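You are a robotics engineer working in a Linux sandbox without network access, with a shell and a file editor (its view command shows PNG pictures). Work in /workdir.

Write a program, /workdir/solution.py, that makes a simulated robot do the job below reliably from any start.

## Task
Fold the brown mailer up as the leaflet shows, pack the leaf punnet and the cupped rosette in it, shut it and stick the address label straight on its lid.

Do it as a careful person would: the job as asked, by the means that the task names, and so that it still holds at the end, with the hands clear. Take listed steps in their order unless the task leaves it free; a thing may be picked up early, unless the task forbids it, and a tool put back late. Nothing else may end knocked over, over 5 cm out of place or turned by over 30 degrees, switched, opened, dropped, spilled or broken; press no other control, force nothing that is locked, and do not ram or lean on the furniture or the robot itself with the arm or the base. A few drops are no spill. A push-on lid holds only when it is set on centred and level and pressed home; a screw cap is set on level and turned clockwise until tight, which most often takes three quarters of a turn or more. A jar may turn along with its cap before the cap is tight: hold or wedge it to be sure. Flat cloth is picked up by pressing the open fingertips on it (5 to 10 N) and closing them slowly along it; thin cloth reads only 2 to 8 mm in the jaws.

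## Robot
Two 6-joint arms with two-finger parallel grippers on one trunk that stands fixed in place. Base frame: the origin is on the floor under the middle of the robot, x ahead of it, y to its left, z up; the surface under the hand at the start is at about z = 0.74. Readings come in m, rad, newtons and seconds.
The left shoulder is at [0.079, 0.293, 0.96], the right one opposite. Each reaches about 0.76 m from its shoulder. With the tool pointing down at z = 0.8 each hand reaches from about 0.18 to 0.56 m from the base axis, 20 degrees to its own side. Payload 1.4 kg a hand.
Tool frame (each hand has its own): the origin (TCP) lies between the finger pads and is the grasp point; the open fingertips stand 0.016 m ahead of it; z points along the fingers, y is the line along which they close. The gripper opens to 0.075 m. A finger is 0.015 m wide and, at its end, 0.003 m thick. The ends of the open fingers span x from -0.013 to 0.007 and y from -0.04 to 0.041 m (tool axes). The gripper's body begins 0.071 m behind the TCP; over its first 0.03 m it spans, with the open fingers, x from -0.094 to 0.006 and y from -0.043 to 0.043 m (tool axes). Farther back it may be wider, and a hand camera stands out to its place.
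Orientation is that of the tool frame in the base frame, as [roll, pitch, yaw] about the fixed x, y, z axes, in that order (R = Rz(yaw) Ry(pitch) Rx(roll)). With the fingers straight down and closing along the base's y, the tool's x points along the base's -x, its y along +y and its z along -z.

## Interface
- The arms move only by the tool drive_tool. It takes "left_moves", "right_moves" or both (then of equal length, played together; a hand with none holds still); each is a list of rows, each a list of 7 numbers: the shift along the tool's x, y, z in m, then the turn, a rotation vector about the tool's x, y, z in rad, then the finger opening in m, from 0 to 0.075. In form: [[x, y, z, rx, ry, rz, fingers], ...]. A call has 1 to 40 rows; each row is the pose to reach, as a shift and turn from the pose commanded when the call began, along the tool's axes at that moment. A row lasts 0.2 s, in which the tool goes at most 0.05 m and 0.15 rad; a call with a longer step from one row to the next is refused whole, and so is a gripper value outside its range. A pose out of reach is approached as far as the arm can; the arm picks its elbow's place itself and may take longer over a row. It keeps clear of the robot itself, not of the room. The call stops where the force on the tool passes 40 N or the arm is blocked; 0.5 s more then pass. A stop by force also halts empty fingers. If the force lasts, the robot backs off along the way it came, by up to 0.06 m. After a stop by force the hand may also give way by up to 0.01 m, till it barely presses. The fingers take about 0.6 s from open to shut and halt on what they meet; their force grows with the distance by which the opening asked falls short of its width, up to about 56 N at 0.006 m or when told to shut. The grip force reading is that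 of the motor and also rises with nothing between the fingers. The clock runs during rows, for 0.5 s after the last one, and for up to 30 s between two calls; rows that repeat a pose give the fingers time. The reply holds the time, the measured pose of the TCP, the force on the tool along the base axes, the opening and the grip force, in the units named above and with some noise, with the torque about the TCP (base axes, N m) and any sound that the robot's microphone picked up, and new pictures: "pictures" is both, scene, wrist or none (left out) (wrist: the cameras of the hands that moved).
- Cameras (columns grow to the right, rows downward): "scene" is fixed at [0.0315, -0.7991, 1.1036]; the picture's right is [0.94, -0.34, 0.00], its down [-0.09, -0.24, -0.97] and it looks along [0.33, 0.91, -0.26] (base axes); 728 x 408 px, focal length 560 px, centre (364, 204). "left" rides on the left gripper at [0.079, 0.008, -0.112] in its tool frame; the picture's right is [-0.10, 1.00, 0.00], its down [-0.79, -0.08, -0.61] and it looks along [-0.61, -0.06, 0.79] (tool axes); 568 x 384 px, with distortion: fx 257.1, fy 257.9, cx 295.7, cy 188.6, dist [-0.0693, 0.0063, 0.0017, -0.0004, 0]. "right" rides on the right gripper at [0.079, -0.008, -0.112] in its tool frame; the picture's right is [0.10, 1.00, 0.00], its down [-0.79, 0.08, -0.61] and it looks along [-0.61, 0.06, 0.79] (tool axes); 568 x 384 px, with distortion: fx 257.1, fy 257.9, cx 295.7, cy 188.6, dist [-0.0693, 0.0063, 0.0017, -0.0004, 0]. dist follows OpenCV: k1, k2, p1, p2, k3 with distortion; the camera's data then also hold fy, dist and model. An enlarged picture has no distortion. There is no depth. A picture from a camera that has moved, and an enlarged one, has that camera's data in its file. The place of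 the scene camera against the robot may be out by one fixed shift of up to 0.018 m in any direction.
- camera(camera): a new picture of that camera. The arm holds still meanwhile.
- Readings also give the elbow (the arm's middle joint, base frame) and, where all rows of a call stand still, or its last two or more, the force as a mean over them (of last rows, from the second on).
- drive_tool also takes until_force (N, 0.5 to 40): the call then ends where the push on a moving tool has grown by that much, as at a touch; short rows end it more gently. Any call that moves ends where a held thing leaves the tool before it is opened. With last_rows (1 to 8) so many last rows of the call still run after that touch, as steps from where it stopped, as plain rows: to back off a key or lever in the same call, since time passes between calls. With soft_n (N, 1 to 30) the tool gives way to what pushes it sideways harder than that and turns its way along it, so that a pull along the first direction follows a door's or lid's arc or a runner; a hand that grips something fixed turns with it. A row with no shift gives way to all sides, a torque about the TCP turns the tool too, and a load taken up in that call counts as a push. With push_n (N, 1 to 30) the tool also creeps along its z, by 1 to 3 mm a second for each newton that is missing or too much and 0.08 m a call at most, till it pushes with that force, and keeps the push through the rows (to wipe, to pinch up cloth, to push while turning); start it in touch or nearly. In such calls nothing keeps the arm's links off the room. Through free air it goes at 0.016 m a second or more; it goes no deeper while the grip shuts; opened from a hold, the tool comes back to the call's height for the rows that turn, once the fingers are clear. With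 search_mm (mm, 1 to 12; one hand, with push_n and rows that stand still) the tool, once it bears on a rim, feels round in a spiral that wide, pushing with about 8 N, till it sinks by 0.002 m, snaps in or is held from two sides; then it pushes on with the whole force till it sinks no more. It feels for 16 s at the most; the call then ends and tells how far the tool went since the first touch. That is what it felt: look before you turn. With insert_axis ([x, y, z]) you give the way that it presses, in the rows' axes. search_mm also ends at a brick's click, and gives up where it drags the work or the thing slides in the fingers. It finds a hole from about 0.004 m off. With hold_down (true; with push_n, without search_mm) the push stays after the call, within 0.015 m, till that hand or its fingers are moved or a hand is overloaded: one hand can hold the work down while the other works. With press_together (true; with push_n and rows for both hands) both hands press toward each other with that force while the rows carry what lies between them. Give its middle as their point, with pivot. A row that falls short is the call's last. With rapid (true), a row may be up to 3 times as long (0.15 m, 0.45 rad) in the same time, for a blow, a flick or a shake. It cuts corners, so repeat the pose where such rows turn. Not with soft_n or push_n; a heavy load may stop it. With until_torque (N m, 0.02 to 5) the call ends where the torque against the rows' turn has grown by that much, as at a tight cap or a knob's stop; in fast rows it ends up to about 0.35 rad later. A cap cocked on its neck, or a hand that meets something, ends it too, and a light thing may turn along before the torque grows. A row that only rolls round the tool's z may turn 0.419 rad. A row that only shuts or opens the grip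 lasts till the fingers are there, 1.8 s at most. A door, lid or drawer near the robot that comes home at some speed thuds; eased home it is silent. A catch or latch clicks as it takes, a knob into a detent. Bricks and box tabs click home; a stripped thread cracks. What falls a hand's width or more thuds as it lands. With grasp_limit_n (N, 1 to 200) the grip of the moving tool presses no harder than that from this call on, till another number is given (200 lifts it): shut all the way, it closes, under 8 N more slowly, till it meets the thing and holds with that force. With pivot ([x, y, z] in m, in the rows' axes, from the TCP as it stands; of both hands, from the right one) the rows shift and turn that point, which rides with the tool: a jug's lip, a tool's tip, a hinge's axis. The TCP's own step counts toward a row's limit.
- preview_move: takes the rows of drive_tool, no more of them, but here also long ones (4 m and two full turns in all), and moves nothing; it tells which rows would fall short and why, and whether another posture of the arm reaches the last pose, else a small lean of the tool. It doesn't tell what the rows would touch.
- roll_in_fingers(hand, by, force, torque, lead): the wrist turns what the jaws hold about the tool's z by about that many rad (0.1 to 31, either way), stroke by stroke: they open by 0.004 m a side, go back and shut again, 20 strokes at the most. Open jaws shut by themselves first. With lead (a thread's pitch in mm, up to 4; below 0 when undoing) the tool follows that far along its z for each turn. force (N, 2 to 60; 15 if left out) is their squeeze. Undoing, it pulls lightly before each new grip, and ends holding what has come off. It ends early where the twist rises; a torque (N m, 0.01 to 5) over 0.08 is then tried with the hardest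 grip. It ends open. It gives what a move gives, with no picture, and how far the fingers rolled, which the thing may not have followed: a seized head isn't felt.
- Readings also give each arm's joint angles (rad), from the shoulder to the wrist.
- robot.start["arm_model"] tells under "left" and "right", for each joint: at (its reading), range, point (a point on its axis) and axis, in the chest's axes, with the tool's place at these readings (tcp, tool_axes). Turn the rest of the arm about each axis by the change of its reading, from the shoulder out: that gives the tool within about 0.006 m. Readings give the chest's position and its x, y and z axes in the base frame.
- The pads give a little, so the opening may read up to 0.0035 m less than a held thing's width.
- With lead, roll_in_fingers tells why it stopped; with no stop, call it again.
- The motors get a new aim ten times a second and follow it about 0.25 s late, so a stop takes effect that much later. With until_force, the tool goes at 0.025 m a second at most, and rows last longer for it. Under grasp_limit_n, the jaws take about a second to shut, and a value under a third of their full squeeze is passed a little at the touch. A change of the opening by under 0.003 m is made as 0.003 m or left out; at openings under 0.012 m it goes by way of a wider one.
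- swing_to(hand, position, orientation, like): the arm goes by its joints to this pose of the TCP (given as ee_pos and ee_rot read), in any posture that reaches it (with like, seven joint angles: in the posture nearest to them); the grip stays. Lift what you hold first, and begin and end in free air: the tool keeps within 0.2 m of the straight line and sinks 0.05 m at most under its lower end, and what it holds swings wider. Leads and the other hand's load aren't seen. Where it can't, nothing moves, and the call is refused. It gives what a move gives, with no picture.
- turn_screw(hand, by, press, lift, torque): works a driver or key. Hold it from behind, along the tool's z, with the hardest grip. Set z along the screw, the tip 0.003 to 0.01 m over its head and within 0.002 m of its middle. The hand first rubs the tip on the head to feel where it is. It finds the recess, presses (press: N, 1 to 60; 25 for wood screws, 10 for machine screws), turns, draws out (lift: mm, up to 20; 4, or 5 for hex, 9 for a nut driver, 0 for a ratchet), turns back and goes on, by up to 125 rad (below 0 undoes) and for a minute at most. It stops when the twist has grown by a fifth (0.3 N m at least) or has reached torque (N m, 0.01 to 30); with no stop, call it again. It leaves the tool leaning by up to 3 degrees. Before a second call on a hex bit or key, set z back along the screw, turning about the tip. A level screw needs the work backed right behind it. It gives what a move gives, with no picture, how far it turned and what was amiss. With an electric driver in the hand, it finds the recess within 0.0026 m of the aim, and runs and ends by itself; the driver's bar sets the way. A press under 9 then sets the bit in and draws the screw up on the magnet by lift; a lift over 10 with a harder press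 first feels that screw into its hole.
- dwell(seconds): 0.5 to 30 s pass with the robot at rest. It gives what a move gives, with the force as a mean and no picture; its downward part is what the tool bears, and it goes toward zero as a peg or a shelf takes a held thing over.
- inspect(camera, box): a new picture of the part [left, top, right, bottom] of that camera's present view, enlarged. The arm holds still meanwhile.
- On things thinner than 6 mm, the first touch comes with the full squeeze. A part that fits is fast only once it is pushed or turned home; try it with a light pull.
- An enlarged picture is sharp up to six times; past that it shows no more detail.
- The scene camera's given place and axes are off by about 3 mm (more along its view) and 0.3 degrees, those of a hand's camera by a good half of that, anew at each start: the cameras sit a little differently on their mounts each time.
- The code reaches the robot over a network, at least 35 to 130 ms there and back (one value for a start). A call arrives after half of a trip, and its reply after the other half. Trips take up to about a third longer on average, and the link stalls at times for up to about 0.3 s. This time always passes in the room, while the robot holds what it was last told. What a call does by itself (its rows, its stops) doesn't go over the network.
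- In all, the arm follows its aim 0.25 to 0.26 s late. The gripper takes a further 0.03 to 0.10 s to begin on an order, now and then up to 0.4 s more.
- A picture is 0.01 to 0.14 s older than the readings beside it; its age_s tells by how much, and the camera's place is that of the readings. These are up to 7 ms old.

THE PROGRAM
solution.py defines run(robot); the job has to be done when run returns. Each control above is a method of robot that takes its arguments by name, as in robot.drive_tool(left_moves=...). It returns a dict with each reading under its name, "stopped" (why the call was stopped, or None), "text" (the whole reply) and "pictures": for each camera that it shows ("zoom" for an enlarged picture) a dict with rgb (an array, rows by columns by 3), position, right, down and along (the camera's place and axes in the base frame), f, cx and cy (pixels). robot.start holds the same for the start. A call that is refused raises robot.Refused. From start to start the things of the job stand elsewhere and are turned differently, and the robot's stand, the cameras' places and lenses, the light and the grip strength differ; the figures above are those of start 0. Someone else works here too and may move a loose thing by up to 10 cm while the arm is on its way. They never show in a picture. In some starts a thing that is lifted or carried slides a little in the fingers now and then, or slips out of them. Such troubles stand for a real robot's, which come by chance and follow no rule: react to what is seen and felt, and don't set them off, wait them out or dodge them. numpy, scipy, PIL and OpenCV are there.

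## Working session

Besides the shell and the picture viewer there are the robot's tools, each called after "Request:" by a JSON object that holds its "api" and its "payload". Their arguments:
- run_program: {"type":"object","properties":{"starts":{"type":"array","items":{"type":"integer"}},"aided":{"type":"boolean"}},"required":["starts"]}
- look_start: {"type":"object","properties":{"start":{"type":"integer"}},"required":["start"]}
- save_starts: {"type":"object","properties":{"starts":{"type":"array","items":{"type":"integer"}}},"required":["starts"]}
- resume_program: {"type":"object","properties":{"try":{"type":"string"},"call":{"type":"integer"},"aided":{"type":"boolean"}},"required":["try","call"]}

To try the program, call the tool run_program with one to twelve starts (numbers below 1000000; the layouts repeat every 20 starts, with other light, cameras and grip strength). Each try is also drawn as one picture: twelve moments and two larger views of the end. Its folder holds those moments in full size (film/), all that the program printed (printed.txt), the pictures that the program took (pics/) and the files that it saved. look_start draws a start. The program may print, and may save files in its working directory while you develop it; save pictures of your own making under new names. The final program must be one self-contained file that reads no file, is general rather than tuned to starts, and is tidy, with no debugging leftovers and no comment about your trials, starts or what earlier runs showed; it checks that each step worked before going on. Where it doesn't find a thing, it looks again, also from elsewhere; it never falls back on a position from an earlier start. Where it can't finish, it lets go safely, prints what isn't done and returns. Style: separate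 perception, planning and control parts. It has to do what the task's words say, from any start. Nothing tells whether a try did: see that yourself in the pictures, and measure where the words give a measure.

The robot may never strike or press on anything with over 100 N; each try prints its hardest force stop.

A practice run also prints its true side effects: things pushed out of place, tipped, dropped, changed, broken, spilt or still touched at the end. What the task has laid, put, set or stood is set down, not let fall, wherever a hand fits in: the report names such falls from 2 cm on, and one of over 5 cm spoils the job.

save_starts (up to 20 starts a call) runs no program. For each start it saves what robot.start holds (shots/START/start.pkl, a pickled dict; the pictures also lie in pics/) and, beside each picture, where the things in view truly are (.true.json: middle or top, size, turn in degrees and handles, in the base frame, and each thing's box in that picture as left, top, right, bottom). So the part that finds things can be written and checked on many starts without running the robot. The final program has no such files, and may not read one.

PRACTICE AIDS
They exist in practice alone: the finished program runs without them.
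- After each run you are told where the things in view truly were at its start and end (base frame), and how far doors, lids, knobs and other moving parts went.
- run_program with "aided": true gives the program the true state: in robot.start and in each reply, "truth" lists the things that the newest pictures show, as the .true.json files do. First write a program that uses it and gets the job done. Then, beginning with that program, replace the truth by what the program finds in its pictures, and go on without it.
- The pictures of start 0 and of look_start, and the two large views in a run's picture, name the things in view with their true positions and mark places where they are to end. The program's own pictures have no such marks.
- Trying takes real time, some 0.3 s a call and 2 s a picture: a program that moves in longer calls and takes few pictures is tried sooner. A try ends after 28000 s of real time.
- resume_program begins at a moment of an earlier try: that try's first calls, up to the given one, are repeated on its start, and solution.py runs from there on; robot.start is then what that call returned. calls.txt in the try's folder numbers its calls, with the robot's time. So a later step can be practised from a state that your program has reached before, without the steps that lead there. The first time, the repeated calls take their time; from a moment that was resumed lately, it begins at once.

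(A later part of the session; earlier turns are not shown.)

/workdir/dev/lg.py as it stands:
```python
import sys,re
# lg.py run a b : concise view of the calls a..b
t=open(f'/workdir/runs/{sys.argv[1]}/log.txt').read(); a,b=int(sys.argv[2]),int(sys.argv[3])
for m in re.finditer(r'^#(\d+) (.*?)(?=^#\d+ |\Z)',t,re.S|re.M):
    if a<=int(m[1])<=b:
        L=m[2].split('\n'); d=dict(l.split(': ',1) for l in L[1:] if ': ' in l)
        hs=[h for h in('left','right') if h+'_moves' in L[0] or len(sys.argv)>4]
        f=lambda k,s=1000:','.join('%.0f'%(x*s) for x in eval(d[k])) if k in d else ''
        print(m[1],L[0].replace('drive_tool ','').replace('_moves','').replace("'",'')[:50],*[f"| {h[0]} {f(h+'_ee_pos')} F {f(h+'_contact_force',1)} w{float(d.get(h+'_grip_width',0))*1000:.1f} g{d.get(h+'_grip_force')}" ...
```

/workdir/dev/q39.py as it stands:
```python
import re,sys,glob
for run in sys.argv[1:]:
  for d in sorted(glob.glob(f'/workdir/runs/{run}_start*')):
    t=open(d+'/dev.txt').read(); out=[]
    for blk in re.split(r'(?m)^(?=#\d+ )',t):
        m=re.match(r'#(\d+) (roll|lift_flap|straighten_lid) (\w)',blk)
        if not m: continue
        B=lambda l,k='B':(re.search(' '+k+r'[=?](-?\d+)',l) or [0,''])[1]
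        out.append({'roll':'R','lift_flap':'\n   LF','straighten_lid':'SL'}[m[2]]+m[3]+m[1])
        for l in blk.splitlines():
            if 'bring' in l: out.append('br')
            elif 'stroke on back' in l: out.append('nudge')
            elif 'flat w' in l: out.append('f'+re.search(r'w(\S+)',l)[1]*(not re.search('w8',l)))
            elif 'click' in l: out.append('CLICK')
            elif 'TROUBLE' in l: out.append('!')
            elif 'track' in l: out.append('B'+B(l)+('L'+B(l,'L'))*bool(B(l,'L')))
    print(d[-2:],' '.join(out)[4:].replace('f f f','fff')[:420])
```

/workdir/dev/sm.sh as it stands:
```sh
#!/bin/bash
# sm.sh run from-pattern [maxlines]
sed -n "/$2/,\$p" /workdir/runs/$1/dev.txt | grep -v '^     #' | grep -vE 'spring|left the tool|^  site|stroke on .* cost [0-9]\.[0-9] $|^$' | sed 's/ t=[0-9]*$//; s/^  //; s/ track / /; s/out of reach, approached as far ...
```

```bash
cd /workdir; sed -n 305,362p src/m_job.py; cat src/g_folds.py
```

```text
        if overhang(self.mailer, side) > 0 and not self.side_stands(side):
            self.straighten_lid(side)

    def roll(self, side):
        """Roll a side in, squeeze it and push its tab home, which clicks."""
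        self.hold_for(side, roll_works)
        self.square_back(side)
        self.hold_for(side, roll_works)
        hands, parts, clicks = self.hands, side_parts(side), self.rig.clicks
        stood, stroke = self.side_stands(side), hands.plan(side, roll_side(self.mailer, side))
        hands.follow(stroke, parts=slice(2))
        if np.linalg.norm(self.rig[side].lag()) > 0.025:
            raise Trouble("the flap is caught on its way up")
        hands.follow(stroke, approach=False, parts=slice(2, None))
        self.scene.mailer = self.mailer.folded(**dict.fromkeys(parts, 90))
        hands.press(OTHER[side], HOLD_FORCE / 2)
        for force in (14, 18, 22):
            self.flatten(side)
            self.stroke_down(side, force)
            if self.rig.clicks > clicks:
                break
        self.rig.grip(side, 0.03)
        hands.do(side, press_ridge(self.mailer, side, 18), onward=True)
        hands.press(OTHER[side], HOLD_FORCE)
        if self.rig.clicks == clicks:
            self.rig.dwell(20)
        self.track(side, dict.fromkeys(parts, 12) | {"back": 5}, others=[self.mailer.folded(**dict.fromkeys(parts, 50))])
        if self.side_stands(side) and (stood or self.rig.clicks > clicks):
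            self.latched.add(side)

    def side_stands(self, side):
        outer, top, inner = map(self.mailer.degrees, side_parts(side))
        return outer > 78 and top + inner > 155

    def flatten(self, side):
        """Squeeze the rolled wall flat, which also tells where it stands. Rocking frees a tab that has caught on the base."""
        arm, (across, along) = self.rig[side], self.mailer.pose[:3, :2].T
        self.rig.grip(side, 0, rows=6, grasp_limit_n=45)
        if arm.width > 1.25 * WALL_WIDTH:
            ways = [from_rotvec(along * SIDE[side] * angle * DEG) @ arm.goal[:3, :3] for angle in (12, -3, 14, 0)]
            self.hands.move(side, *tip_pose(np.array(ways), apply(arm.goal, TIP)))
        if not 0.7 * WALL_WIDTH < arm.width < 1.25 * WALL_WIDTH:
            raise Trouble("the wall is not flat between the jaws")
        off = across @ (arm.tip() - apply(self.mailer.pose, SIDE[side] * RIDGE * X))
        self.scene.mailer = self.mailer.placed(shift(off * across) @ self.mailer.pose)

    def stroke_down(self, side, force):
        """Let the jaws slide down the wall with a light grip, so that they draw its inner half toward the slot."""
        arm, across = self.rig[side], self.mailer.pose[:3, 0]
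        astride = shift(across * (across @ arm.lag())) @ arm.goal
        self.rig.grip(side, arm.width + 0.004, rows=3, grasp_limit_n=9)
        self.rig.grip(side, 0, rows=8)
        with contextlib.suppress(Trouble):
            self.hands.move(side, shift(-0.01 * Z) @ astride, speed=0.015, push=-force * Z)
        self.hands.press(side, 0)
        self.rig.grip(side, arm.width + 0.004, grasp_limit_n=200)
        self.hands.move(side, astride)



# ======================================================================
# Planning: the folds. Each is a list of keys for the hand on the given side of the mailer.
# ======================================================================

SETTING_TIME, EAR_LEAST, FLAP_LEAST = 12, 85, 16
WALLS = ("back", "front")


class Spring:
    """How far to fold a crease so that it stays at some angle: it keeps a share of what is beyond its elastic range."""

    ELASTIC, FARTHEST = 9, 160

    def __init__(self):
        self.shares, self.folds = [0.67], {}

    def top_for(self, name, rest):
        top, rested = self.folds.get(name, (self.ELASTIC, 0))
        return min(top + (rest - rested) / np.median(self.shares), self.FARTHEST)

    def note(self, name, top, rest):
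        if 0.5 < rest / (top - self.ELASTIC) < 0.85:
            self.folds[name] = top, rest
            self.shares.append(rest / (top - self.ELASTIC))


def grasp_ways(mailer, panel, into, spread):
    """Orientations with the pads on a panel's faces, pointing about along `into` in the flat blank's axes."""
    tilt = rot_z(-yaw_of(mailer.pose)) @ mailer.poses()[panel][:3, :3]
    z = unit(into)
    ways = tilt @ rot_z(np.arange(-spread, spread + 1, 6) * DEG) @ np.column_stack([np.cross(Z, z), Z, z])
    return np.concatenate([ways, ways @ rot_z(np.pi)])


ASTRIDE = (rot_x(np.arange(-24, 49, 3) * DEG)[:, None] @ rot_y(np.array([-6, 0, 6]) * DEG)
           @ rot_z(np.pi / 2) @ DOWN).reshape(-1, 3, 3)


BOTH_TIPS = (rot_z(np.arange(0, 360, 15) * DEG)[:, None] @ rot_y(np.arange(-45, 46, 9) * DEG) @ DOWN).reshape(-1, 3, 3)


def edge_way(side, trace, lean, bow):
    """The pads stand along the heading `trace` and lean across it; given for the right hand."""
    R = rot_z(trace * DEG) @ rot_x(lean * DEG) @ DOWN @ rot_y(-bow * DEG)
    return np.diag([SIDE[side], 1, 1]) @ R @ np.diag([1, SIDE[side], 1])


def hold_down(mailer, panel, u, v, opening):
    """Press a panel on the table with both fingertips."""
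    def key(w, push=0, **options):
        return Key(mailer, panel, (u, v, w), (0, 0, -push), opening, BOTH_TIPS, **options)

    return [key(55), key(1.5, rows=10, rigid=True), key(1.5, 24, rows=4, rigid=True), key(1.5, 24, rigid=True)]


def scoop_back(mailer, side):
    """Raise the back of the flat blank: a pad pushes on the edge of the wing, lifts it by friction and slips under."""
    s = SIDE[side]
    inward = heading(252 * DEG) * [s, 1, 1]

    def key(angle, way, pinch, lift, deep, rows, above=0, stop=True, **options):
        return Key(mailer.folded(back=angle), side + " wing", [92 * s, 194.5, above - 1.2] + deep * inward,
                   pinch * inward + lift * Z, 75, edge_way(side, *way), (-5.2, -s * 37.5, 0), rows, stop, **options)

    first = (182, 10, 0)
    keys = [key(0, first, 0, 0, -8, 1, 25), key(0, first, 0, 0, -8, 4, 5, settle=True), key(0, first, 0, -2, -8, 4),
            key(0, first, 6, -1, 0, 6, stop=False), key(0, first, 6, -1, 0, 2), key(8, first, 6, 1, 0, 7),
            key(8, (180, 12, 30), 6, 1, 0, 8), key(8, (148, 22, 30), 5, 1, 0, 8), key(16, (148, 22, 30), 3.5, 1.5, 0, 4),
            key(30, (148, 22, 30), 3, 1.5, 3, 6), key(50, (155, 22, 30), 2, 1, 10, 7),
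            key(70, (160, 22, 30), 0.5, 1.2, 20, 8, wait=SETTING_TIME), key(50, (155, 22, 30), 0, 0, 10, 6, stop=False),
            key(24, (150, 22, 30), 0, 0, 0, 6, stop=False)]
    away = key(24, (150, 22, 30), 0, 0, -10, 6, 35)
    away.point[0] += s * 70 * MM
    return keys + [away]


def rocked(mailer):
    """The blank with its raised back pressed flat, so that its front stands off the table."""
    angle = min(mailer.angles["back"] - 3 * DEG, 28 * DEG)
    return Mailer(mailer.pose @ PANELS["back"].fold(-angle), mailer.angles | {"back": angle})


def rock(mailer, side):
    """Rock the blank: one fingertip presses just behind the back crease, and the base comes up against the other."""
    s, blank, behind = SIDE[side], rocked(mailer), 14
    angle = blank.angles["back"]
    ahead = np.sqrt(77.5 ** 2 - (behind * np.sin(angle)) ** 2) - behind * np.cos(angle)
    way = edge_way(side, 180, np.arctan2(ahead * np.sin(angle), behind + ahead * np.cos(angle)) / DEG, 42)

    def key(w, push=0, **options):
        return Key(blank, "back", (45 * s, 49 + behind, w), (0, 0, -push), 75, way, (4, -s * 38.7, 0), **options)

    return [key(47), key(1.5, rows=10), key(1.5, 24, rows=4), key(1.5, 24)]


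def sweep_front(mailer, side):
    """Fold the front wall of the rocked blank by its edge."""
    s, blank, start = SIDE[side], rocked(mailer), mailer.angles["front"] / DEG

    def key(angle, pinch, lift, opening, rows, point=(45, -112.9, -1.5), way=(180, -12, 20), up=22, **options):
        return Key(blank.folded(front=angle), "front", np.multiply(point, (s, 1, 1)), (0, pinch, lift), opening,
                   edge_way(side, *way), (0, s * opening / 2, -up), rows, **options)

    top = partial(key, 100, 0, 3.5, 24, way=(180, -5, 25), up=18)
    return [key(start, 0, 0, 50, 1, (45, -140, 23)), key(start, 0, 0, 50, 5, (45, -124, -8), settle=True),
            key(start, 3, 1, 50, 5), key(start, 3, 2, 50, 2, stop=True), key(max(start, 30), 2.5, 3.5, 50, 6, stop=True),
            key(70, 0, 3.5, 36, 6), top(5), top(1, stop=True), key(70, 0, 1, 36, 5), key(30, 0, 0, 50, 6),
            key(30, 0, 0, 50, 6, (55, -165, 19))]


def push_back(mailer, side, top):
    """Fold the raised back wall to `top` and hold it there.

    At first the fingers' straight edge pushes on the lid's corner, as the wing would give way; then their tips move
    down to the wall itself.
    """
    s, start, lid = SIDE[side], mailer.degrees("back"), mailer.degrees("lid")
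    ways = [rot_x(-lean * DEG) @ rot_y(s * bow * DEG) @ rot_z(np.pi / 2 + s * skew * DEG) @ DOWN
            for lean in range(-10, 31, 5) for bow in range(20, 41, 5) for skew in range(-20, 21, 10)]

    def corner(angle, u, v, deep, push=0, **options):
        bent = mailer.folded(back=angle, lid=max(lid, 9 * (push > 0)))
        return Key(bent, "lid", (s * u, v, 0), (-0.4 * s * push, -0.4 * push, push), 0, ways, (5, 0, -deep), **options)

    def behind(angle, u, v, w, push=0, **options):
        return Key(mailer.folded(back=angle), "back", (s * u, v, w), (0, 0, push), **options)

    if start < 70:
        deep = min(20, 2.3 * start)
        keys = [corner(start, 95, 220, -25), corner(start, 92, 214, deep, settle=True), corner(start, 79, 207, deep, stop=True),
                *(corner(angle, 79, 203, 26, 1.5, rows=5, stop=True) for angle in (35, 50, 65, 80) if start + 8 < angle <= top)]
    else:
        keys = [behind(start, 130, 166, -30), behind(start, 80, 166, -14)]
    if top < 90:
        keys[-1].wait = SETTING_TIME
        return keys + [corner(28, 82, 207, 20), corner(28, 95, 220, 20), corner(28, 100, 220, -30)]
    stages = [(95, 76, 170, -4, 1.5), (112, 66, 135, -4, 2), (130, 55, 102, -3, 3)]
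    return [*keys, *(behind(*stage, stop=True) for stage in stages), behind(top, 55, 98, -3, 4),
            behind(top, 55, 98, -3, 4, rows=2, wait=SETTING_TIME), *(behind(*stage[:4], stage[4] / 2) for stage in stages[::-1]),
            behind(84, 95, 160, -22), behind(84, 150, 160, -28)]


def take_front(mailer, side):
    """Pinch the front wall, which stands it upright."""
    s, angle = SIDE[side], min(mailer.angles["front"], np.pi / 2)
    v = -49 - (64 * np.cos(angle) + 33 / np.tan(angle)) / 2
    ways = grasp_ways(mailer.folded(front=90), "front", Y, 48)
    ways = ways[ways[:, 0, 2] * s < -0.45]
    taken = Mailer(mailer.pose @ shift([0, (v + 49) * MM, 0]), mailer.angles).folded(front=90)
    u, opening = (38, 36) if mailer.angles[side + " outer"] > 1 else (48, 56)
    return [Key(mailer, "base", (s * (u + 20), v, 83), opening=opening, ways=ways),
            Key(mailer, "base", (s * u, v, 33), opening=opening, ways=ways, rigid=True, rows=8),
            Key(taken, "base", (s * u, -49, 33), ways=ways, rigid=True, rows=8, later_push=HOLD_FORCE)]


def back_is_free(mailer):
    """Whether no side stands yet, which would brace the back wall."""
    return all(mailer.degrees(side + " outer") < 78 for side in HANDS)


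def nudge_back(mailer, side):
    """Stand the back wall up square: where it sags, the shoulder of its ear keeps the side's ridge from going down."""
    s, start = SIDE[side], mailer.degrees("back")

    def key(angle, u, v, w, push=0, **options):
        return Key(mailer.folded(back=angle), "back", (s * u, v, w), (0, 0, push), **options)

    return [key(start, 100, 175, -30), key(start, 68, 142, -10, settle=True), key(97, 68, 142, -3, 2, rows=6),
            key(97, 68, 142, -3, 2, rows=2, wait=4), key(88, 68, 142, -10, rows=5), key(88, 100, 175, -30)]


def fold_ear(mailer, side, wall, top):
    """Push an ear far round with one finger while the other backs its wall, so that it springs back square.

    A free wall tips over unless the ear is pushed near its end.
    """
    name, s, t = f"{side} {wall} ear", SIDE[side], 1 if wall == "back" else -1
    start = mailer.angles[name] / DEG
    ways = np.array([rot_z(s * t * skew * DEG) @ rot_y(s * by * DEG) @ rot_z((1 - s * t) * np.pi / 2) @ DOWN
                     for skew in range(-6, 31, 6) for by in range(6, 55, 3)])

    def key(angle, radius, height, opening, w=-2, push=0, **options):
        return Key(mailer.folded(**{name: angle}), name, (s * (80 + radius), t * (49 + height), w), (0, 0, push),
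                   opening, ways, (0, -s * opening / 2, 0), **options)

    radii, openings = (30, 30, 30, 30, 28), (38, 38, 38, 35, 33)
    if wall == "back" and back_is_free(mailer):
        radii, openings = (37, 39, 38, 35, 31), (38, 38, 38, 39, 36)
    sweep = [key(*stage, push=2) for stage in zip((0, 28, 50, 75, 100), radii, (14, 19, 24, 27, 29), openings) if stage[0] > start - 1]
    gap = 2 + 24 * np.sin(top * DEG)
    return [key(start, 62, 50, 38, -14), key(start, max(radii[0], 32), 14, 38, -12, settle=True), *sweep,
            key(125, 26, 29, 26, push=2, rows=3, stop=True), key(top, 24, 28, gap, push=2, rows=5),
            key(top, 24, 28, gap, push=2, rows=2, wait=SETTING_TIME), key(125, 26, 27, 26, push=1, rows=5),
            key(100, 28, 25, 34, -3), key(90, 30, 25, 38, -14), key(90, 30, 55, 38, -45)]


def side_key(mailer, side, angles, radius, v, w, push=0, drag=0, opening=0, **options):
    """A fingertip lies behind the inner wall; of open jaws it is the inner one."""
    s = SIDE[side]
    if opening:
        options |= {"ways": ASTRIDE, "tool": (0, s * opening / 2, 0)}
    folded = mailer.folded(**dict(zip(side_parts(side), angles)))
    return Key(folded, side + " inner", (s * (153.1 + radius), v, w), (s * drag, 0, push), opening, **options)


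def raise_flap(mailer, side):
    """Get a finger under the side flap of the tipped mailer, and fold it up so far that it stays off the table."""
    key = partial(side_key, mailer, side)
    return [key((8, 0, 0), 78, -34, -11), key((8, 0, 0), 50, -34, -9, stop=True), key((35, 0, 0), 47, -20, -10, 1.5),
            key((62, 0, 0), 42, -18, -4, 1.5), key((62, 0, 0), 42, -18, -4, 1.5, rows=2, wait=4),
            key((30, 0, 0), 47, -20, -10), key((30, 0, 0), 82, -25, -12)]


def stand_outer(mailer, side):
    """For a flap that is curled already: the lower finger stands its outer wall up before the upper one folds the rest."""
    s, start = SIDE[side], max(mailer.degrees(side + " outer"), 30)

    def key(angles, tilt, opening, push=0, down=0, w=-2, **options):
        folded = mailer.folded(**dict(zip(side_parts(side), angles)))
        return Key(folded, side + " outer", (s * 131, -8, w), (-s * down, 0, push), opening, rot_y(s * tilt * DEG) @ ASTRIDE,
                   (0, -s * opening / 2, 0), **options)

    outside = key((start, 0, 0), 52, 54)
    outside.point += outside.mailer.poses()[side + " outer"][:3, :3].T @ mailer.pose[:3, :3] @ [s * 0.06, 0, 0.01]
    outside.mailer = mailer.folded(**{side + " outer": start})
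    return [outside, key((start, 55, 55), 52, 54, w=-6, rows=8), key((max(start, 72), 50, 45), 50, 54, 3, rows=4),
            key((91, 45, 35), 45, 54, 4, rows=5, stop=True), key((91, 55, 40), 22, 50, 4, 1.5, rows=5),
            key((91, 65, 55), 0, 45, 3, 2, rows=5, stop=True)]


def roll_side(mailer, side):
    """Sweep the raised side flap up, roll it in over the ears and bring the jaws round it; or go on from where it is."""
    key, start = partial(side_key, mailer, side), [mailer.degrees(name) for name in side_parts(side)]
    closing = [key((91, 72, 55), 45, -6, -3, 2, 1, 60, stop=True), key((90, 75, 80), 45, -5, -3, 2, 0.5, 36, rows=5, stop=True),
               key((90, 85, 88), 44, -5, -1.5, opening=18, rows=5, stop=True, later_push=20)]
    if sum(start) > 235:
        return [key(start, -20, -5, -14, opening=36), key(start, 40, -5, -14, opening=36), closing[-1]]
    if sum(start[1:]) > 25:
        return [*stand_outer(mailer, side), key((91, 72, 55), 45, -6, -3, 1, 2.5, 46, rows=4, stop=True), *closing[1:]]
    return [key(start, 82, -25, -12), key(start, 47, -20, -12, settle=True),
            key((max(start[0], 60), 0, 0), 42, -12, -4, 1.5), key((91, 0, 0), 38, -8, -3, 2, stop=True),
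            key((91, 20, 0), 38, -8, -3, 3, opening=1), key((91, 30, 0), 39, -8, -3, 3, opening=66, rows=12, stop=True),
            key((91, 55, 10), 42, -8, -3, 3, 1, 66), key((91, 70, 25), 45, -8, -3, 3, 1, 66, stop=True), *closing]


def ear_works(mailer, side):
    """The strokes for those ears of a side that are not in yet."""
    return [fold_ear(mailer, side, wall, 148) for wall in WALLS if mailer.degrees(f"{side} {wall} ear") < EAR_LEAST]


def roll_works(mailer, side):
    """The strokes that a side still needs once its ears are in."""
    ears, outer = [f"{side} {wall} ear" for wall in WALLS], side + " outer"
    mailer = mailer.folded(**{ear: max(mailer.degrees(ear), 90) for ear in ears})
    if mailer.degrees(outer) < FLAP_LEAST:
        return [raise_flap(mailer, side), *roll_works(mailer.folded(**{outer: 30}), side)]
    if back_is_free(mailer):
        return [nudge_back(mailer, side), roll_side(mailer.folded(back=88), side)]
    return [roll_side(mailer, side)]


def press_ridge(mailer, side, force):
    """Leave the side wall and press its ridge home."""
    s = SIDE[side]

    def key(v, w, opening, push=0, **options):
        return Key(mailer, "base", (s * 80, v, w), (0, 0, -push), opening, ASTRIDE, **options)

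    return [key(-5, 20, 30), key(-12, 80, 30, rows=6), key(-12, 80, 0, rows=4), key(-10, 65, 0, rows=4),
            key(-10, 65, 0, force, rows=4), key(-10, 65, 0, force, rows=3, stop=True), key(-10, 66, 0, rows=2),
            key(-25, 100, 0)]
```

```bash
cd /workdir; cat src/k_hands.py; sed -n 1,60p src/i_lid.py
```

```text
# ======================================================================
# Control: moves and strokes in the scene
# ======================================================================

class Hands:
    """Plans moves that keep clear of the scene, and carries them out."""

    def __init__(self, rig, scene):
        self.rig, self.scene = rig, scene

    def judge(self, hand, other_arm=None, without=()):
        other_arm = self.rig[OTHER[hand]].balls() if other_arm is None else other_arm
        return Judge(self.rig[hand], self.scene.things(without), other_arm)

    def room(self, hand, opening):
        blocks = {"table": TABLE} | TRUNK | self.scene.things() | self.scene.mailer.boxes()
        return Room(hand, blocks, self.rig[OTHER[hand]].balls(), opening)

    def go(self, hand, T, opening=None, settle=True):
        """Go to a pose through free air. The jaws shut before they leave, or open once they have room."""
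        arm = self.rig[hand]
        opening = arm.opening if opening is None else opening
        if opening < arm.opening - 0.003:
            self.rig.grip(hand, opening, rows=3)
        space = self.room(hand, max(opening, arm.width))
        way = space.way(inverse(hand, arm.goal), inverse(hand, T))
        rows = self.rig.eased(hand, self.rig.swing(hand, [forward(hand, q) for q in way]))
        gaps = [min(space.gaps(inverse(hand, row)).min(), 0.008) for row in rows]
        if not self.rig.play({hand: rows}, {hand: [arm.opening] * np.argmax(gaps) + [opening]}, {hand: np.zeros(3)}):
            raise Trouble(f"the {hand} arm was stopped on its way")
        arm.learn()
        if settle:
            self.rig.settle(hand, 0.0015, 2)
            arm.learn()
            arm.bias = np.zeros(6)

    def park(self, hand, opening=None):
        s = SIDE[hand]
        T = tip_pose(rot_z(s * 0.5) @ rot_y(-0.3) @ DOWN, [0.34, -s * 0.38, 1.02])
        if opening is not None or not np.allclose(T, self.rig[hand].goal):
            self.go(hand, T, opening, settle=False)

    def plan(self, hand, keys, other_arm=None, without=(), onward=False):
        """A stroke through the keys; `onward`, it starts as the hand now stands."""
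        arm = self.rig[hand]
        if onward:
            mailer = self.scene.mailer
            here = Key(mailer, "base", apply(inv(mailer.pose) @ arm.goal, keys[0].tool) / MM, arm.push @ mailer.pose[:3, :3],
                       arm.opening / MM)
            here.tool, here.ways, here.reached = keys[0].tool, arm.goal[None, :3, :3], True
            keys = [here, *keys]
        return Stroke(self.judge(hand, other_arm, without), keys)

    def follow(self, stroke, approach=True, parts=slice(None)):
        """Carry out a stroke, or some parts of it."""
        hand = stroke.hand
        if stroke.cost > 100:
            raise Trouble(f"the {hand} hand has no room for its next stroke")
        if approach:
            self.go(hand, stroke.rows[0][0], stroke.rows[0][1].opening)
        for rows in stroke.parts()[parts]:
            poses, keys = zip(*rows)
            last = keys[-1]
            self.play({hand: poses}, {hand: [key.opening for key in keys]}, {hand: [key.force() for key in keys]})
            self.scene.mailer = last.mailer
            if last.settle:
                self.rig.settle(hand)
            if last.insist:
                self.insist(hand)
            if last.wait:
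                self.rig.dwell(last.wait)

    def do(self, hand, keys, onward=False):
        self.follow(self.plan(hand, keys, onward=onward), not onward)

    def play(self, *rows, **options):
        if not self.rig.play(*rows, **options):
            raise Trouble("a move was stopped: " + str(self.rig.reply["stopped"]))

    def insist(self, hand):
        """Push harder, against the other hand, till the stroke has got where it was meant to."""
        arm, other = self.rig[hand], self.rig[OTHER[hand]]
        way = unit(arm.push * [1, 1, 0])
        for _ in range(8):
            short = (other.lag() - arm.lag()) @ way
            if short < 0.005:
                return
            self.play({hand: [arm.goal] * 4}, None, {hand: arm.push + way * min(1.2, 0.3 + 50 * short)})
        raise Trouble(f"the {hand} finger does not get on")

    def move(self, hand, *poses, speed=0.04, push=None, **options):
        """Take the fingertips straight through the poses."""
        rows = self.rig.eased(hand, self.rig.line(hand, poses, speed))
        self.play({hand: rows}, None, None if push is None else {hand: push}, **options)

    def press(self, hand, force):
        """Change gradually to a downward push of that force."""
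        arm = self.rig[hand]
        self.play({hand: [arm.goal] * 5}, None, {hand: arm.push + np.outer([0.25, 0.5, 0.75, 1], -force * Z - arm.push)})

    def lift(self, hand, height):
        """Ease off and rise from where the fingers are."""
        arm = self.rig[hand]
        arm.goal = shift(arm.lag() * Z) @ arm.goal
        rows = [arm.goal] * 3 + self.rig.line(hand, [shift(height * Z) @ arm.goal], 0.06)
        self.play({hand: rows}, None, {hand: np.outer([0.6, 0.3, 0], arm.push)})

    def let_go(self, hand):
        """Ease off, open the jaws and draw them back in the plane of their pads, along the fingers if the arm can."""
        arm = self.rig[hand]
        with contextlib.suppress(Trouble):
            self.press(hand, 0)
        self.rig.grip(hand, max(arm.opening, arm.width + 0.006, 0.027), grasp_limit_n=200)
        back, slant = grid((0.075, 0.055, 0.035), np.arange(-45, 46, 15) * DEG)
        ends = arm.goal @ shift(-back[:, None] * rot_y(slant)[:, :, 2])
        cost = self.judge(hand, without=EVERYTHING).cost(ends, arm.opening, {}) + np.abs(slant) / (1.5 * DEG) - 500 * back
        with contextlib.suppress(Trouble):
            self.move(hand, ends[np.argmin(cost + 200 * (ends[:, 2, 3] < arm.goal[2, 3]))], speed=0.06)

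    def carry(self, hand, panel, goal, down=0):
        """Move with a held panel till the mailer is in the goal's state."""
        arm, start = self.rig[hand], self.scene.mailer
        grasp = inv(start.poses()[panel]) @ shift(arm.lag() * [1, 1, 0]) @ arm.goal
        self.move(hand, *(start.toward(goal, t).poses()[panel] @ grasp for t in np.arange(1, 9) / 8), speed=0.06, push=-down * Z)
        self.scene.mailer = goal

    def transport(self, hand, site, height=0.012):
        """Lift the mailer a little by its front wall, and set it down at the site, or where it is held up."""
        arm, mailer = self.rig[hand], self.scene.mailer
        self.lift(hand, height)
        self.scene.mailer = mailer.placed(shift(height * Z) @ mailer.site())
        for stop in way_to(mailer, site, self.judge(hand).things)[0]:
            self.carry(hand, "front", mailer.placed(shift(height * Z) @ stop))
            if np.linalg.norm(arm.lag()[:2]) > 0.02:
                back = shift(arm.lag() * [1, 1, 0])
                site, arm.goal = back @ stop, back @ arm.goal
                break
        self.rig.settle(hand, 0.002, 3)
        self.move(hand, shift(-height * Z) @ arm.goal)
        arm.bias = np.zeros(6)
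        self.scene.mailer = mailer.placed(site)

    def make_way(self, stroke):
        """Park the other hand if it is near the stroke."""
        other = OTHER[stroke.hand]
        if gap_between(stroke.swept(), self.rig[other].balls()) < 0.07:
            self.park(other)

    def drag(self, goal, force=DRAG_FORCE):
        """Press the blank with a fingertip of each hand and slide it to the goal."""
        start = self.scene.mailer.site()
        holds = drag_holds(self.scene.mailer, goal, {hand: self.judge(hand, NO_ARM) for hand in HANDS})
        above = {hand: shift(0.03 * Z) @ start @ holds[hand] for hand in HANDS}
        if gap_between(arm_balls("left", inverse("left", above["left"]), 0), self.rig["right"].balls()) < 0.05:
            self.park("right")
        for hand in HANDS:
            self.go(hand, above[hand], 0.0)
        self.play({h: self.rig.eased(h, self.rig.line(h, [shift(1.5 * MM * Z) @ start @ holds[h]], 0.04)) for h in HANDS})
        self.play({h: [start @ holds[h]] * 3 for h in HANDS}, None, {h: np.outer([0.4, 0.8, 1], -force * Z) for h in HANDS})
        ways = {h: apply(goal @ holds[h], TIP) - apply(start @ holds[h], TIP) for h in HANDS}
        count = int(max(map(np.linalg.norm, ways.values())) / 0.008) + 3
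        stages = [blend(start, goal, min(k / count, 1), np.zeros(3)) for k in range(1, count + 3)]
        self.play({h: [stage @ holds[h] for stage in stages] for h in HANDS}, None,
                  {h: force * (0.42 * ways[h] / (np.linalg.norm(ways[h]) + 0.002) - Z) for h in HANDS})
        for _ in range(2):
            self.play({h: [self.rig[h].goal] * 3 for h in HANDS}, None,
                      {h: self.rig[h].push - np.clip(100 * self.rig[h].lag(), -1.5, 1.5) * [1, 1, 0] for h in HANDS})
        self.scene.mailer = self.scene.mailer.placed(goal)
        ends = {h: shift(self.rig[h].lag() * [1, 1, 0]) @ self.rig[h].goal for h in HANDS}
        self.play({h: [shift(z * MM * Z) @ ends[h] for z in (0, 0, 0, 4, 12, 30, 50, 60)] for h in HANDS}, None,
                  {h: np.outer([1, 0.5, 0], -force * Z) for h in HANDS})


# ======================================================================
# Planning: the lid
# ======================================================================

LID_TILT, LID_SHUT = 60, 85


def overhang(mailer, side):
    """By how many degrees the open lid leans too far forward for the side flap to rise past its wing."""
    corner = apply(inv(mailer.pose) @ mailer.poses()[side + " wing"], np.array([SIDE[side] * 126, 156, 0]) * MM)
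    return (0.048 - corner[1]) / 0.044 / DEG


def push_lid_back(mailer, side):
    """Push the open lid back by its inner face, so that it does not overhang the box. A free back wall gives way first."""
    crease, spring, share, force = ("back", 4, 0.42, 0.6) if back_is_free(mailer) else ("lid", 12, 1.5, 2.5)
    start = mailer.degrees(crease)
    rest = start - share * max(overhang(mailer, side), 0)

    def key(angle, v, w, push=0, **options):
        return Key(mailer.folded(**{crease: angle}), "lid", (35 * SIDE[side], v, w), (0, 0, -push), **options)

    return [key(start, 200, 35), key(start, 192, 6), key(rest - spring, 192, 2, force, rows=8),
            key(rest - spring, 192, 2, force, rows=2, wait=4), key(rest, 192, 8, rows=4), key(rest, 200, 35)]


def lid_works(mailer, side):
    return [push_lid_back(mailer, side)]


def take_lid(mailer, side, tilting):
    """Pinch the upper corner of the lid, to steady it for the far wing; then perhaps tilt it for the other hand, and leave it."""
    s, start = SIDE[side], mailer.degrees("lid")
    end = LID_TILT if tilting else start

    def key(angle, u=48, v=197, down=0, opening=0, **options):
        folded = mailer.folded(lid=angle)
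        ways = grasp_ways(folded, "lid", (-s * 0.56, -0.83, 0), 18)
        return Key(folded, "lid", (s * u, v, 0), -down * folded.poses()["lid"][2, :3], opening,
                   ways[s * ways[:, 0, 0] > 0], **({"rigid": True} | options))

    return [key(start, 90, 266, opening=34, rigid=False), key(start, opening=34, rows=8, settle=True),
            key(start, rows=4), key(start, down=9, rows=4, stop=True), key((start + end) / 2), key(end),
            key(end, 82, 247, opening=27)]


def fold_wing(mailer, side, top):
    """Push a wing far round with one finger, the other backing the lid."""
    name, s = side + " wing", SIDE[side]
    start = mailer.angles[name] / DEG
    ways = np.array([rot_z(s * skew * DEG) @ rot_y(s * by * DEG) @ rot_z((1 - s) * np.pi / 2) @ DOWN
                     for skew in range(-6, 31, 6) for by in range(40, 71, 5)])

    def key(angle, radius, height, opening, w=-2, push=0, **options):
        return Key(mailer.folded(**{name: angle}), name, (s * (72.2 + radius), 111.6 + height, w), (0, 0, push),
                   opening, ways, (0, -s * opening / 2, 0), **options)

    sweep = [key(22, 44, 43, 46, push=3.5, rows=5), key(44, 45, 44, 46, push=3, rows=5, stop=True),
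```

```bash
cd /workdir/dev; python3 q39.py 123 | cut -c1-260; cat ../src/b_box.py
```

```text
60 LFl232 B83L7 Rl249 br B83L7 nudge B90L9 SLl270 B80L6 fff CLICK B88L6 
   LFr372 br B90L6 B90L6 Rr395 SLr395 B89L-3 CLICK f B90
61 LFr214 br B84L5 B83L6 Rr239 br B82L5 B80L5 nudge B89L8 SLr275 B79L7 fff B81L7 Rr332 fff CLICK B88L6 
   LFl441 br B90L4 B90L4 Rl464 SLl464 B89 f CLICK B90
62 LFr219 br B86L5 B83L5 Rr244 nudge B89L7 SLr256 B79L6 fff B80L6 Rr310 nudge B89L7 SLr321 B80L6 fff B80L6 Rr368 nudge B89L7 SLr382 B80L6 fff B80L6 Rr428 nudge B89L7 SLr440 B80L6 fff B80L6 Rr487 nudge B89L7 SLr500 B80L6 fff B80L6 Rr548 nudge B89L7 SLr560 B81L6
63 LFl230 br B84 B82 Rl253 nudge B88 f2.5 ! B87 Rl296 nudge B88 f CLICK B89 
   LFr391 B90 Rr404 SLr404 B89 f f CLICK f B90
64 LFl292 br B86 B84 B83 Rl346 nudge B91L3 SLl366 B83L3 f f CLICK B89L4 
   LFr486 B90L3 
   LFr506 B90L3 Rr523 SLr523 B89 fff CLICK B90
65 LFl246 br B85 B82 Rl272 nudge B89 f3.7 ! B88 Rl313 nudge B89 f0.0 ! B88 Rl357 nudge B88 f CLICK f B88 
   LFr499 br B90 B90 Rr522 SLr522 B89 fff CLICK B90
66 LFl230 br B85L8 B84L8 Rl253 nudge B89L10 SLl267 B79L9 f2.5 ! B79L9 Rl305 nudge B89L10 SLl321 B79L9 f10.1 f2.2 ! B79L9 Rl368 nudge B88L12 SLl389 B81L9 f0.0 ! B81L9 Rl421 nudge B89L11 SLl437 B79L9 ! B78L9 Rl467 nudge B87L11 SLl482 B82L9 f f CLICK f B88L8 
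   LFr584 br B90L8 B90L8 Rr609 SLr609 B90 f f CLICK f B90
67 LFr232 br B84L6 B80L6 B79L6 Rr266 nudge B85L9 f f CLICK B89L9 
   LFl378 br B90L7 B90L7 Rl401 SLl401 B89 fff CLICK B90
68 LFl235 B83 Rl250 nudge B89L4 SLl263 B82 fff B82 Rl317 nudge B88L4 fff CLICK B88L4 
   LFr420 B90L3 Rr432 SLr432 B89 fff B89 Rr489 fff CLICK B89
69 LFl221 br B85L10 B85L10 Rl246 nudge B92L12 SLl259 B78L10 fff B80L10 Rl312 nudge B91L12 SLl326 B78L10 fff B79L10 Rl375 nudge B91L12 SLl387 B78L10 fff B79L10 Rl436 nudge B91L12 SLl448 B78L10 fff B79L10 Rl497 nudge B91L12 SLl510 B78L10 fff B79L10 Rl560 nudge B
70 LFr229 br B87 B83 B83 Rr268 nudge B89 f2.5 ! B88 Rr310 nudge B67 fff B68 Rr377 fff CLICK B68
71 LFl233 br B83L6 B82L6 Rl259 nudge B89L8 SLl273 B79L7 fff B80L7 Rl325 nudge B89L8 SLl339 B79L7 fff B80L7 Rl386 nudge B89L8 SLl400 B79L7 fff B80L7 Rl445 nudge B89L8 SLl457 B80L6 fff B80L7 Rl504 nudge B89L8 SLl518 B80L7 fff B80L7 Rl564 nudge B89L8 SLl576 B79L7


# ======================================================================
# The mailer: panels on creases. Its frame has u to the right, v toward the lid and w up.
# ======================================================================

BACKING = 0.03
RIDGE, WALL_WIDTH = 0.08, 0.0098
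LID_TOP = 63.5


class Panel:
    """A panel of the blank: its outline when flat, and the crease on which it folds up (given in mm)."""

    def __init__(self, parent, crease, outward, outline):
        self.parent = parent
        self.outward = np.array([*outward, 0.0])
        self.axis = np.cross(self.outward, Z)
        self.crease = self.outward * crease * MM
        self.outline = np.c_[np.array(outline) * MM, np.zeros(len(outline))]
        self.slab, self.thick_slab = Slab(self.outline, CARD), Slab(self.outline, CARD + BACKING)

    def fold(self, angle):
        R = from_rotvec(self.axis * angle)
        return pose(R, self.crease - R @ self.crease)


def mirrored(half):
    return [*half, *((-u, v) for u, v in half[::-1])]


PANELS = {
    "base": Panel(None, 0, (0, 1), mirrored([(83.3, -49), (83.3, 49)])),
    "front": Panel("base", 49, (0, -1), mirrored([(80, -49), (80, -112.9), (11.5, -112.9), (8, -104)])),
    "back": Panel("base", 49, (0, 1), mirrored([(80, 49), (80, 112.9), (72.3, 112.9), (72.3, 111.6)])),
    "lid": Panel("back", 111.6, (0, 1), mirrored([(72.2, 111.6), (72.2, 206.4)])),
    "tuck": Panel("lid", 206.4, (0, 1), mirrored([(67.6, 206.4), (67.6, 245), (66.2, 251), (61.4, 258.6),
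                                                  (54, 263.7), (48, 265)]))}
SIDE = {"left": -1, "right": 1}
for side_name, side_sign in SIDE.items():
    for part, holder, place, corners in (
            ("outer", "base", 83.3, [(83.3, -50.6), (147.6, -50.6), (147.6, 50.6), (83.3, 50.6)]),
            ("top", side_name + " outer", 146.3, [(146.3, -46.5), (153.1, -46.5), (153.1, 46.5), (146.3, 46.5)]),
            ("inner", side_name + " top", 153.1, [(153.1, -46.5), (214.6, -43.7), (214.6, 43.7), (153.1, 46.5)]),
            ("front ear", "front", 80, [(80, -53.3), (80, -110.2), (100.3, -109.3), (125.1, -94.6), (125.1, -56.9),
                                        (121.3, -53.3)]),
            ("back ear", "back", 80, [(80, 53.3), (121.3, 53.3), (125.1, 56.9), (125.1, 94.6), (100.3, 109.3),
                                      (80, 110.2)]),
            ("wing", "lid", 72.2, [(72.2, 116.4), (81, 117.1), (90.6, 120.7), (106, 131.8), (126.3, 155.8),
                                   (126.3, 182.1), (72.2, 201.4)])):
        PANELS[f"{side_name} {part}"] = Panel(holder, place, (side_sign, 0), [(side_sign * u, v) for u, v in corners])
CREASES = list(PANELS)[1:]


def family(name):
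    """A panel and all that hang on it."""
    return [name, *(member for child, panel in PANELS.items() if panel.parent == name for member in family(child))]


def side_parts(side):
    return family(side + " outer")


class Mailer:
    """Where the mailer is, and how far each crease is folded."""

    def __init__(self, T, angles=None):
        self.pose = T
        self.angles = {name: 0.0 for name in PANELS} | (angles or {})

    def folded(self, **degrees):
        return Mailer(self.pose, self.angles | {name: angle * DEG for name, angle in degrees.items()})

    def placed(self, T):
        return Mailer(T, self.angles)

    def site(self):
        """Its pose without any tilt."""
        return level_pose(*self.pose[:2, 3], TABLE_TOP + CARD / 2, yaw_of(self.pose))

    def degrees(self, name):
        return self.angles[name] / DEG

    def toward(self, other, t):
        angles = {name: a + t * (other.angles[name] - a) for name, a in self.angles.items()}
        return Mailer(blend(self.pose, other.pose, t, np.zeros(3)), angles)

    def poses(self):
        """For each panel, what takes its points from the flat blank to the base frame."""
        poses = {None: self.pose}
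        for name, panel in PANELS.items():
            poses[name] = poses[panel.parent] @ panel.fold(self.angles[name])
        return poses

    def boxes(self):
        poses = self.poses()
        return {name: (poses[name], panel.slab) for name, panel in PANELS.items()}
```

```bash
cd /workdir/dev; ./sm.sh 123_start65 'ck_0272\|0272' 40 200; python3 lg.py 123_start65 283 305 | cut -c1-200
```

```text
283 inspect {camera: left, box: 4}
284 inspect {camera: scene, box: 4}
285 {left: 23} | l 306,182,816 F 0,2,2 w0.0 g39.1
286 {left: 2} | l 298,179,815 F 2,2,-0 w0.0 g39.2
287 {left: 2} | l 300,178,820 F 2,2,-1 w0.0 g39.1
288 {left: 5} | l 318,157,798 F -3,-0,2 w0.0 g39.5
289 {left: 2} | l 318,155,801 F 3,1,-1 w0.0 g39.6
290 {left: 2} | l 318,155,803 F 1,1,-2 w0.0 g39.5
291 {left: 17} | l 363,46,873 F -2,2,0 w0.0 g39.4
292 {left: 17} | l 359,49,858 F 1,-3,-1 w65.6 g0.3
293 {left: 6} | l 359,37,808 F 0,0,4 w65.6 g0.4
294 {left: 3} | l 347,70,780 F -2,4,5 w60.2 g2.5
295 {left: 5} | l 349,72,780 F -5,-6,17 w54.2 g48.6
296 {left: 5} | l 353,69,787 F -8,-1,14 w46.7 g48.3
297 {right: 5} | r 382,-98,794 F -5,-2,18 w3.0 g51.2
298 {left: 6, grasp_limit_n: 45} | l 353,69,788 F -7,-1,15 w45.6 g42.3
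299 {left: 27} | l 365,51,806 F -1,1,3 w4.5 g49.9 stopped in row 15 (left hand): the held thing left the tool; the commanded pose is now the
300 {left: 12, right: 12} | l 365,50,806 F -9,7,19 w3.7 g46.3 | r 387,-96,793 F -1,-1,15 w2.6 g50.9
301 {left: 5} | l 365,50,806 F -9,6,20 w3.5 g46.2
302 {left: 4, grasp_limit_n: 200} | l 370,40,806 F -7,3,18 w26.9 g1.5
303 {left: 10} | l 332,36,842 F 0,1,-2 w26.7 g0.5
304 {right: 5} | r 387,-98,793 F -2,-1,22 w2.6 g51.1
305 {left: 17} | l 364,36,973 F -2,3,-2 w26.6 g0.1
```

```bash
cd /workdir/dev; cat sm.sh; grep -n "" ../runs/123_start65/dev.txt | sed -n '/lift_flap/,$p' | head -70 | cut -c1-230; ls ../runs/123_start65/ | head -80 | tr '\n' ' '
```

```text
#!/bin/bash
# sm.sh run from-pattern [maxlines]
sed -n "/$2/,\$p" /workdir/runs/$1/dev.txt | grep -v '^     #' | grep -vE 'spring|left the tool|^  site|stroke on .* cost [0-9]\.[0-9] $|^$' | sed 's/ t=[0-9]*$//; s/^  //; s/ track / /; s/out of reach, approached as far as the arm can: row [0-9]*//' | sed -E "s/ (r|l)(fe|be|i|t)[+-]([0-9]|1[0-5])\b//g; s/ BAD//; s/stopped in row.*passed its limit/FORCE/; s/\(the readings.*//" | cut -c1-${4:-150} | head -${3:-40}
55:#246 lift_flap left t=740
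56:  site (415 -20 -70) 7.1
57:  #246 bring right (415 -20 -70)
58:  #256 track l2 s=0.51 F=89 B=85 lfe=98 lbe=89 rbe=-13 (415 -16 -1 -68.2) |    
59:  #259 left stroke on left inner cost 2.8 
60:  #272 track l2 s=0.52 F=90 B=82 lo=29 lfe=98 lbe=89 rbe=-13 (414 -24 -1 -68.6) |    
61:#272 roll left t=817
62:  #272 left stroke on back cost 0.8 
63:  #284 track l2 s=0.53 F=90 B=89 lo=29 lfe=98 lbe=89 rbe=-13 (413 -24 -1 -68.5) |    
64:  #284 left stroke on left inner cost 10.1 
65:  !! 299 stopped in row 15 (left hand): the held thing left the tool; the commanded pose is now the measured one []
66:  flat w3.7 moved 0.0 calls 3
67:  TROUBLE the wall is not flat between the jaws
68:  #313 track l5 s=0.52 F=89 B=88 lo=50 lt=3 li=4 lfe=97 lbe=89 rbe=-13 (419 -22 -1 -69.4) |    
69:#313 roll left t=928
70:  #313 left stroke on back cost 0.4 
71:  #327 track l2 s=0.55 F=89 B=89 lo=50 lt=3 li=4 lfe=97 lbe=89 rbe=-13 (419 -22 -1 -69.3) |    
72:  #327 left stroke on left inner cost 8.0 
73:  !! 343 stopped in row 2 (left hand): the held thing left the tool; the commanded pose is now the measured one []
74:  flat w0.0 moved 0.0 calls 2
75:  TROUBLE the wall is not flat between the jaws
76:  #357 track l5 s=0.52 F=89 B=88 lo=52 lt=51 li=9 lfe=97 lbe=89 rbe=-13 (420 -22 -1 -69.5) |    
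77:#357 roll left t=1043
78:  #357 left stroke on back cost 0.4 
79:  #372 track l2 s=0.54 F=89 B=88 lo=52 lt=51 li=9 lfe=97 lbe=89 rbe=-13 (420 -23 -1 -69.3) |    
80:  #372 left stroke on left inner cost 7.5 
81:  !! 380 stopped in row 5 (left hand): the held thing left the tool; the commanded pose is now the measured one []
82:  flat w8.6 moved 1.0 calls 1
83:  ~~ 390 heard: click
84:  flat w8.6 moved -0.1 calls 1
85:  #397 left stroke on base cost 0.9 
86:  #409 track l5 s=0.55 F=89 B=88 li=100 rbe=-13 (421 -21 -2 -69.1) |    
87:#409 set_ear right back t=1173
88:  site (403 40 -100) 9.9
89:  #409 bring left (403 40 -100)
90:  #412 left stroke on base cost 0.7 
91:  #424 track r2 s=0.47 F=90 B=90 rbe=-13 (405 43 -0 -101.1) |    
92:  #424 right stroke on right back ear cost 5.3 
93:  #442 track r3 s=0.47 F=90 B=90 rbe=95 (404 45 0 -100.6) |    
94:  spring right back ear top 150 rest 95.3 share 0.676
95:#442 set_ear right front t=1276
96:  #442 right stroke on right front ear cost 5.5 
97:  #462 track r5 s=0.51 F=90 B=90 rfe=80 rbe=95 (405 44 -1 -100.2) |    
98:  spring right front ear top 148 rest 80.2 share 0.578
99:#462 set_ear right front t=1328
100:  #462 right stroke on right front ear cost 3.6 
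101:  #481 track r5 s=0.52 F=90 B=90 rfe=80 rbe=95 (405 44 -1 -100.3) |    
102:  spring right front ear top 160 rest 79.7 share 0.528
103:#481 set_ear right front t=1377
104:  #481 right stroke on right front ear cost 3.6 
105:  #499 track r5 s=0.52 F=90 B=90 rfe=102 rbe=95 (405 43 -1 -100.3) |    
106:  spring right front ear top 160 rest 102.0 share 0.675
107:#499 lift_flap right t=1425
108:  site (415 80 -95) 6.9
109:  #499 bring left (415 80 -95)
110:  #509 track r3 s=0.47 F=90 B=90 rfe=102 rbe=95 (413 80 -0 -95.4) |    
111:  #511 right stroke on right inner cost 2.5 
112:  #522 track r2 s=0.44 F=90 B=90 ro=31 rfe=102 rbe=95 (415 86 -0 -95.0) |    
113:#522 roll right t=1494
114:#522 straighten_lid right t=1494
115:  #522 right stroke on lid cost 0.5 
116:  #533 track r3 s=0.47 F=90 B=89 ro=31 rfe=102 rbe=95 (415 85 -1 -94.7) |    
117:  #533 right stroke on right inner cost 4.1 
118:  !! 547 stopped in row 5 (right hand): the held thing left the tool; the commanded pose is now the measured one []
119:  flat w8.5 moved 0.7 calls 1
120:  flat w8.6 moved -1.0 calls 1
121:  flat w8.6 moved -0.3 calls 1
122:  #571 right stroke on base cost 0.6 
123:  ~~ 572 heard: click
124:  #583 track r5 s=0.54 F=91 B=90 ri=98 rfe=102 (415 85 -1 -94.3) |    
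calls.txt ck_0066.pkz ck_0109.pkz ck_0154.pkz ck_0176.pkz ck_0179.pkz ck_0201.pkz ck_0229.pkz ck_0246.pkz ck_0272.pkz ck_0313.pkz ck_0357.pkz ck_0409.pkz ck_0442.pkz ck_0462.pkz ck_0481.pkz ck_0499.pkz ck_0522.pkz ck_0583.pkz ck_0601.pkz ck_0636.pkz ck_0680.pkz ck_0711.pkz ck_0744.pkz ck_0776.pkz ck_0817.pkz ck_0890.pkz dev.txt film film.png lk_0052.pkz lk_0054.pkz lk_0056.pkz lk_0058.pkz lk_0060.pkz lk_0062.pkz lk_0064.pkz lk_0066.pkz lk_0603.pkz lk_0610.pkz lk_0636.pkz lk_0638.pkz lk_0645.pkz lk_0677.pkz lk_0819.pkz lk_0838.pkz lk_0886.pkz log.txt pics printed.txt solution.py tr_0081.pkz tr_0087.pkz tr_0109.pkz tr_0128.pkz tr_0154.pkz tr_0176.pkz tr_0197.pkz tr_0217.pkz tr_0229.pkz tr_0246.pkz tr_0256.pkz tr_0272.pkz tr_0284.pkz tr_0313.pkz tr_0327.pkz tr_0357.pkz tr_0372.pkz tr_0409.pkz tr_0424.pkz tr_0442.pkz tr_0462.pkz tr_0481.pkz tr_0499.pkz tr_0509.pkz tr_0522.pkz tr_0533.pkz tr_0583.pkz tr_0593.pkz tr_0606.pkz 
```

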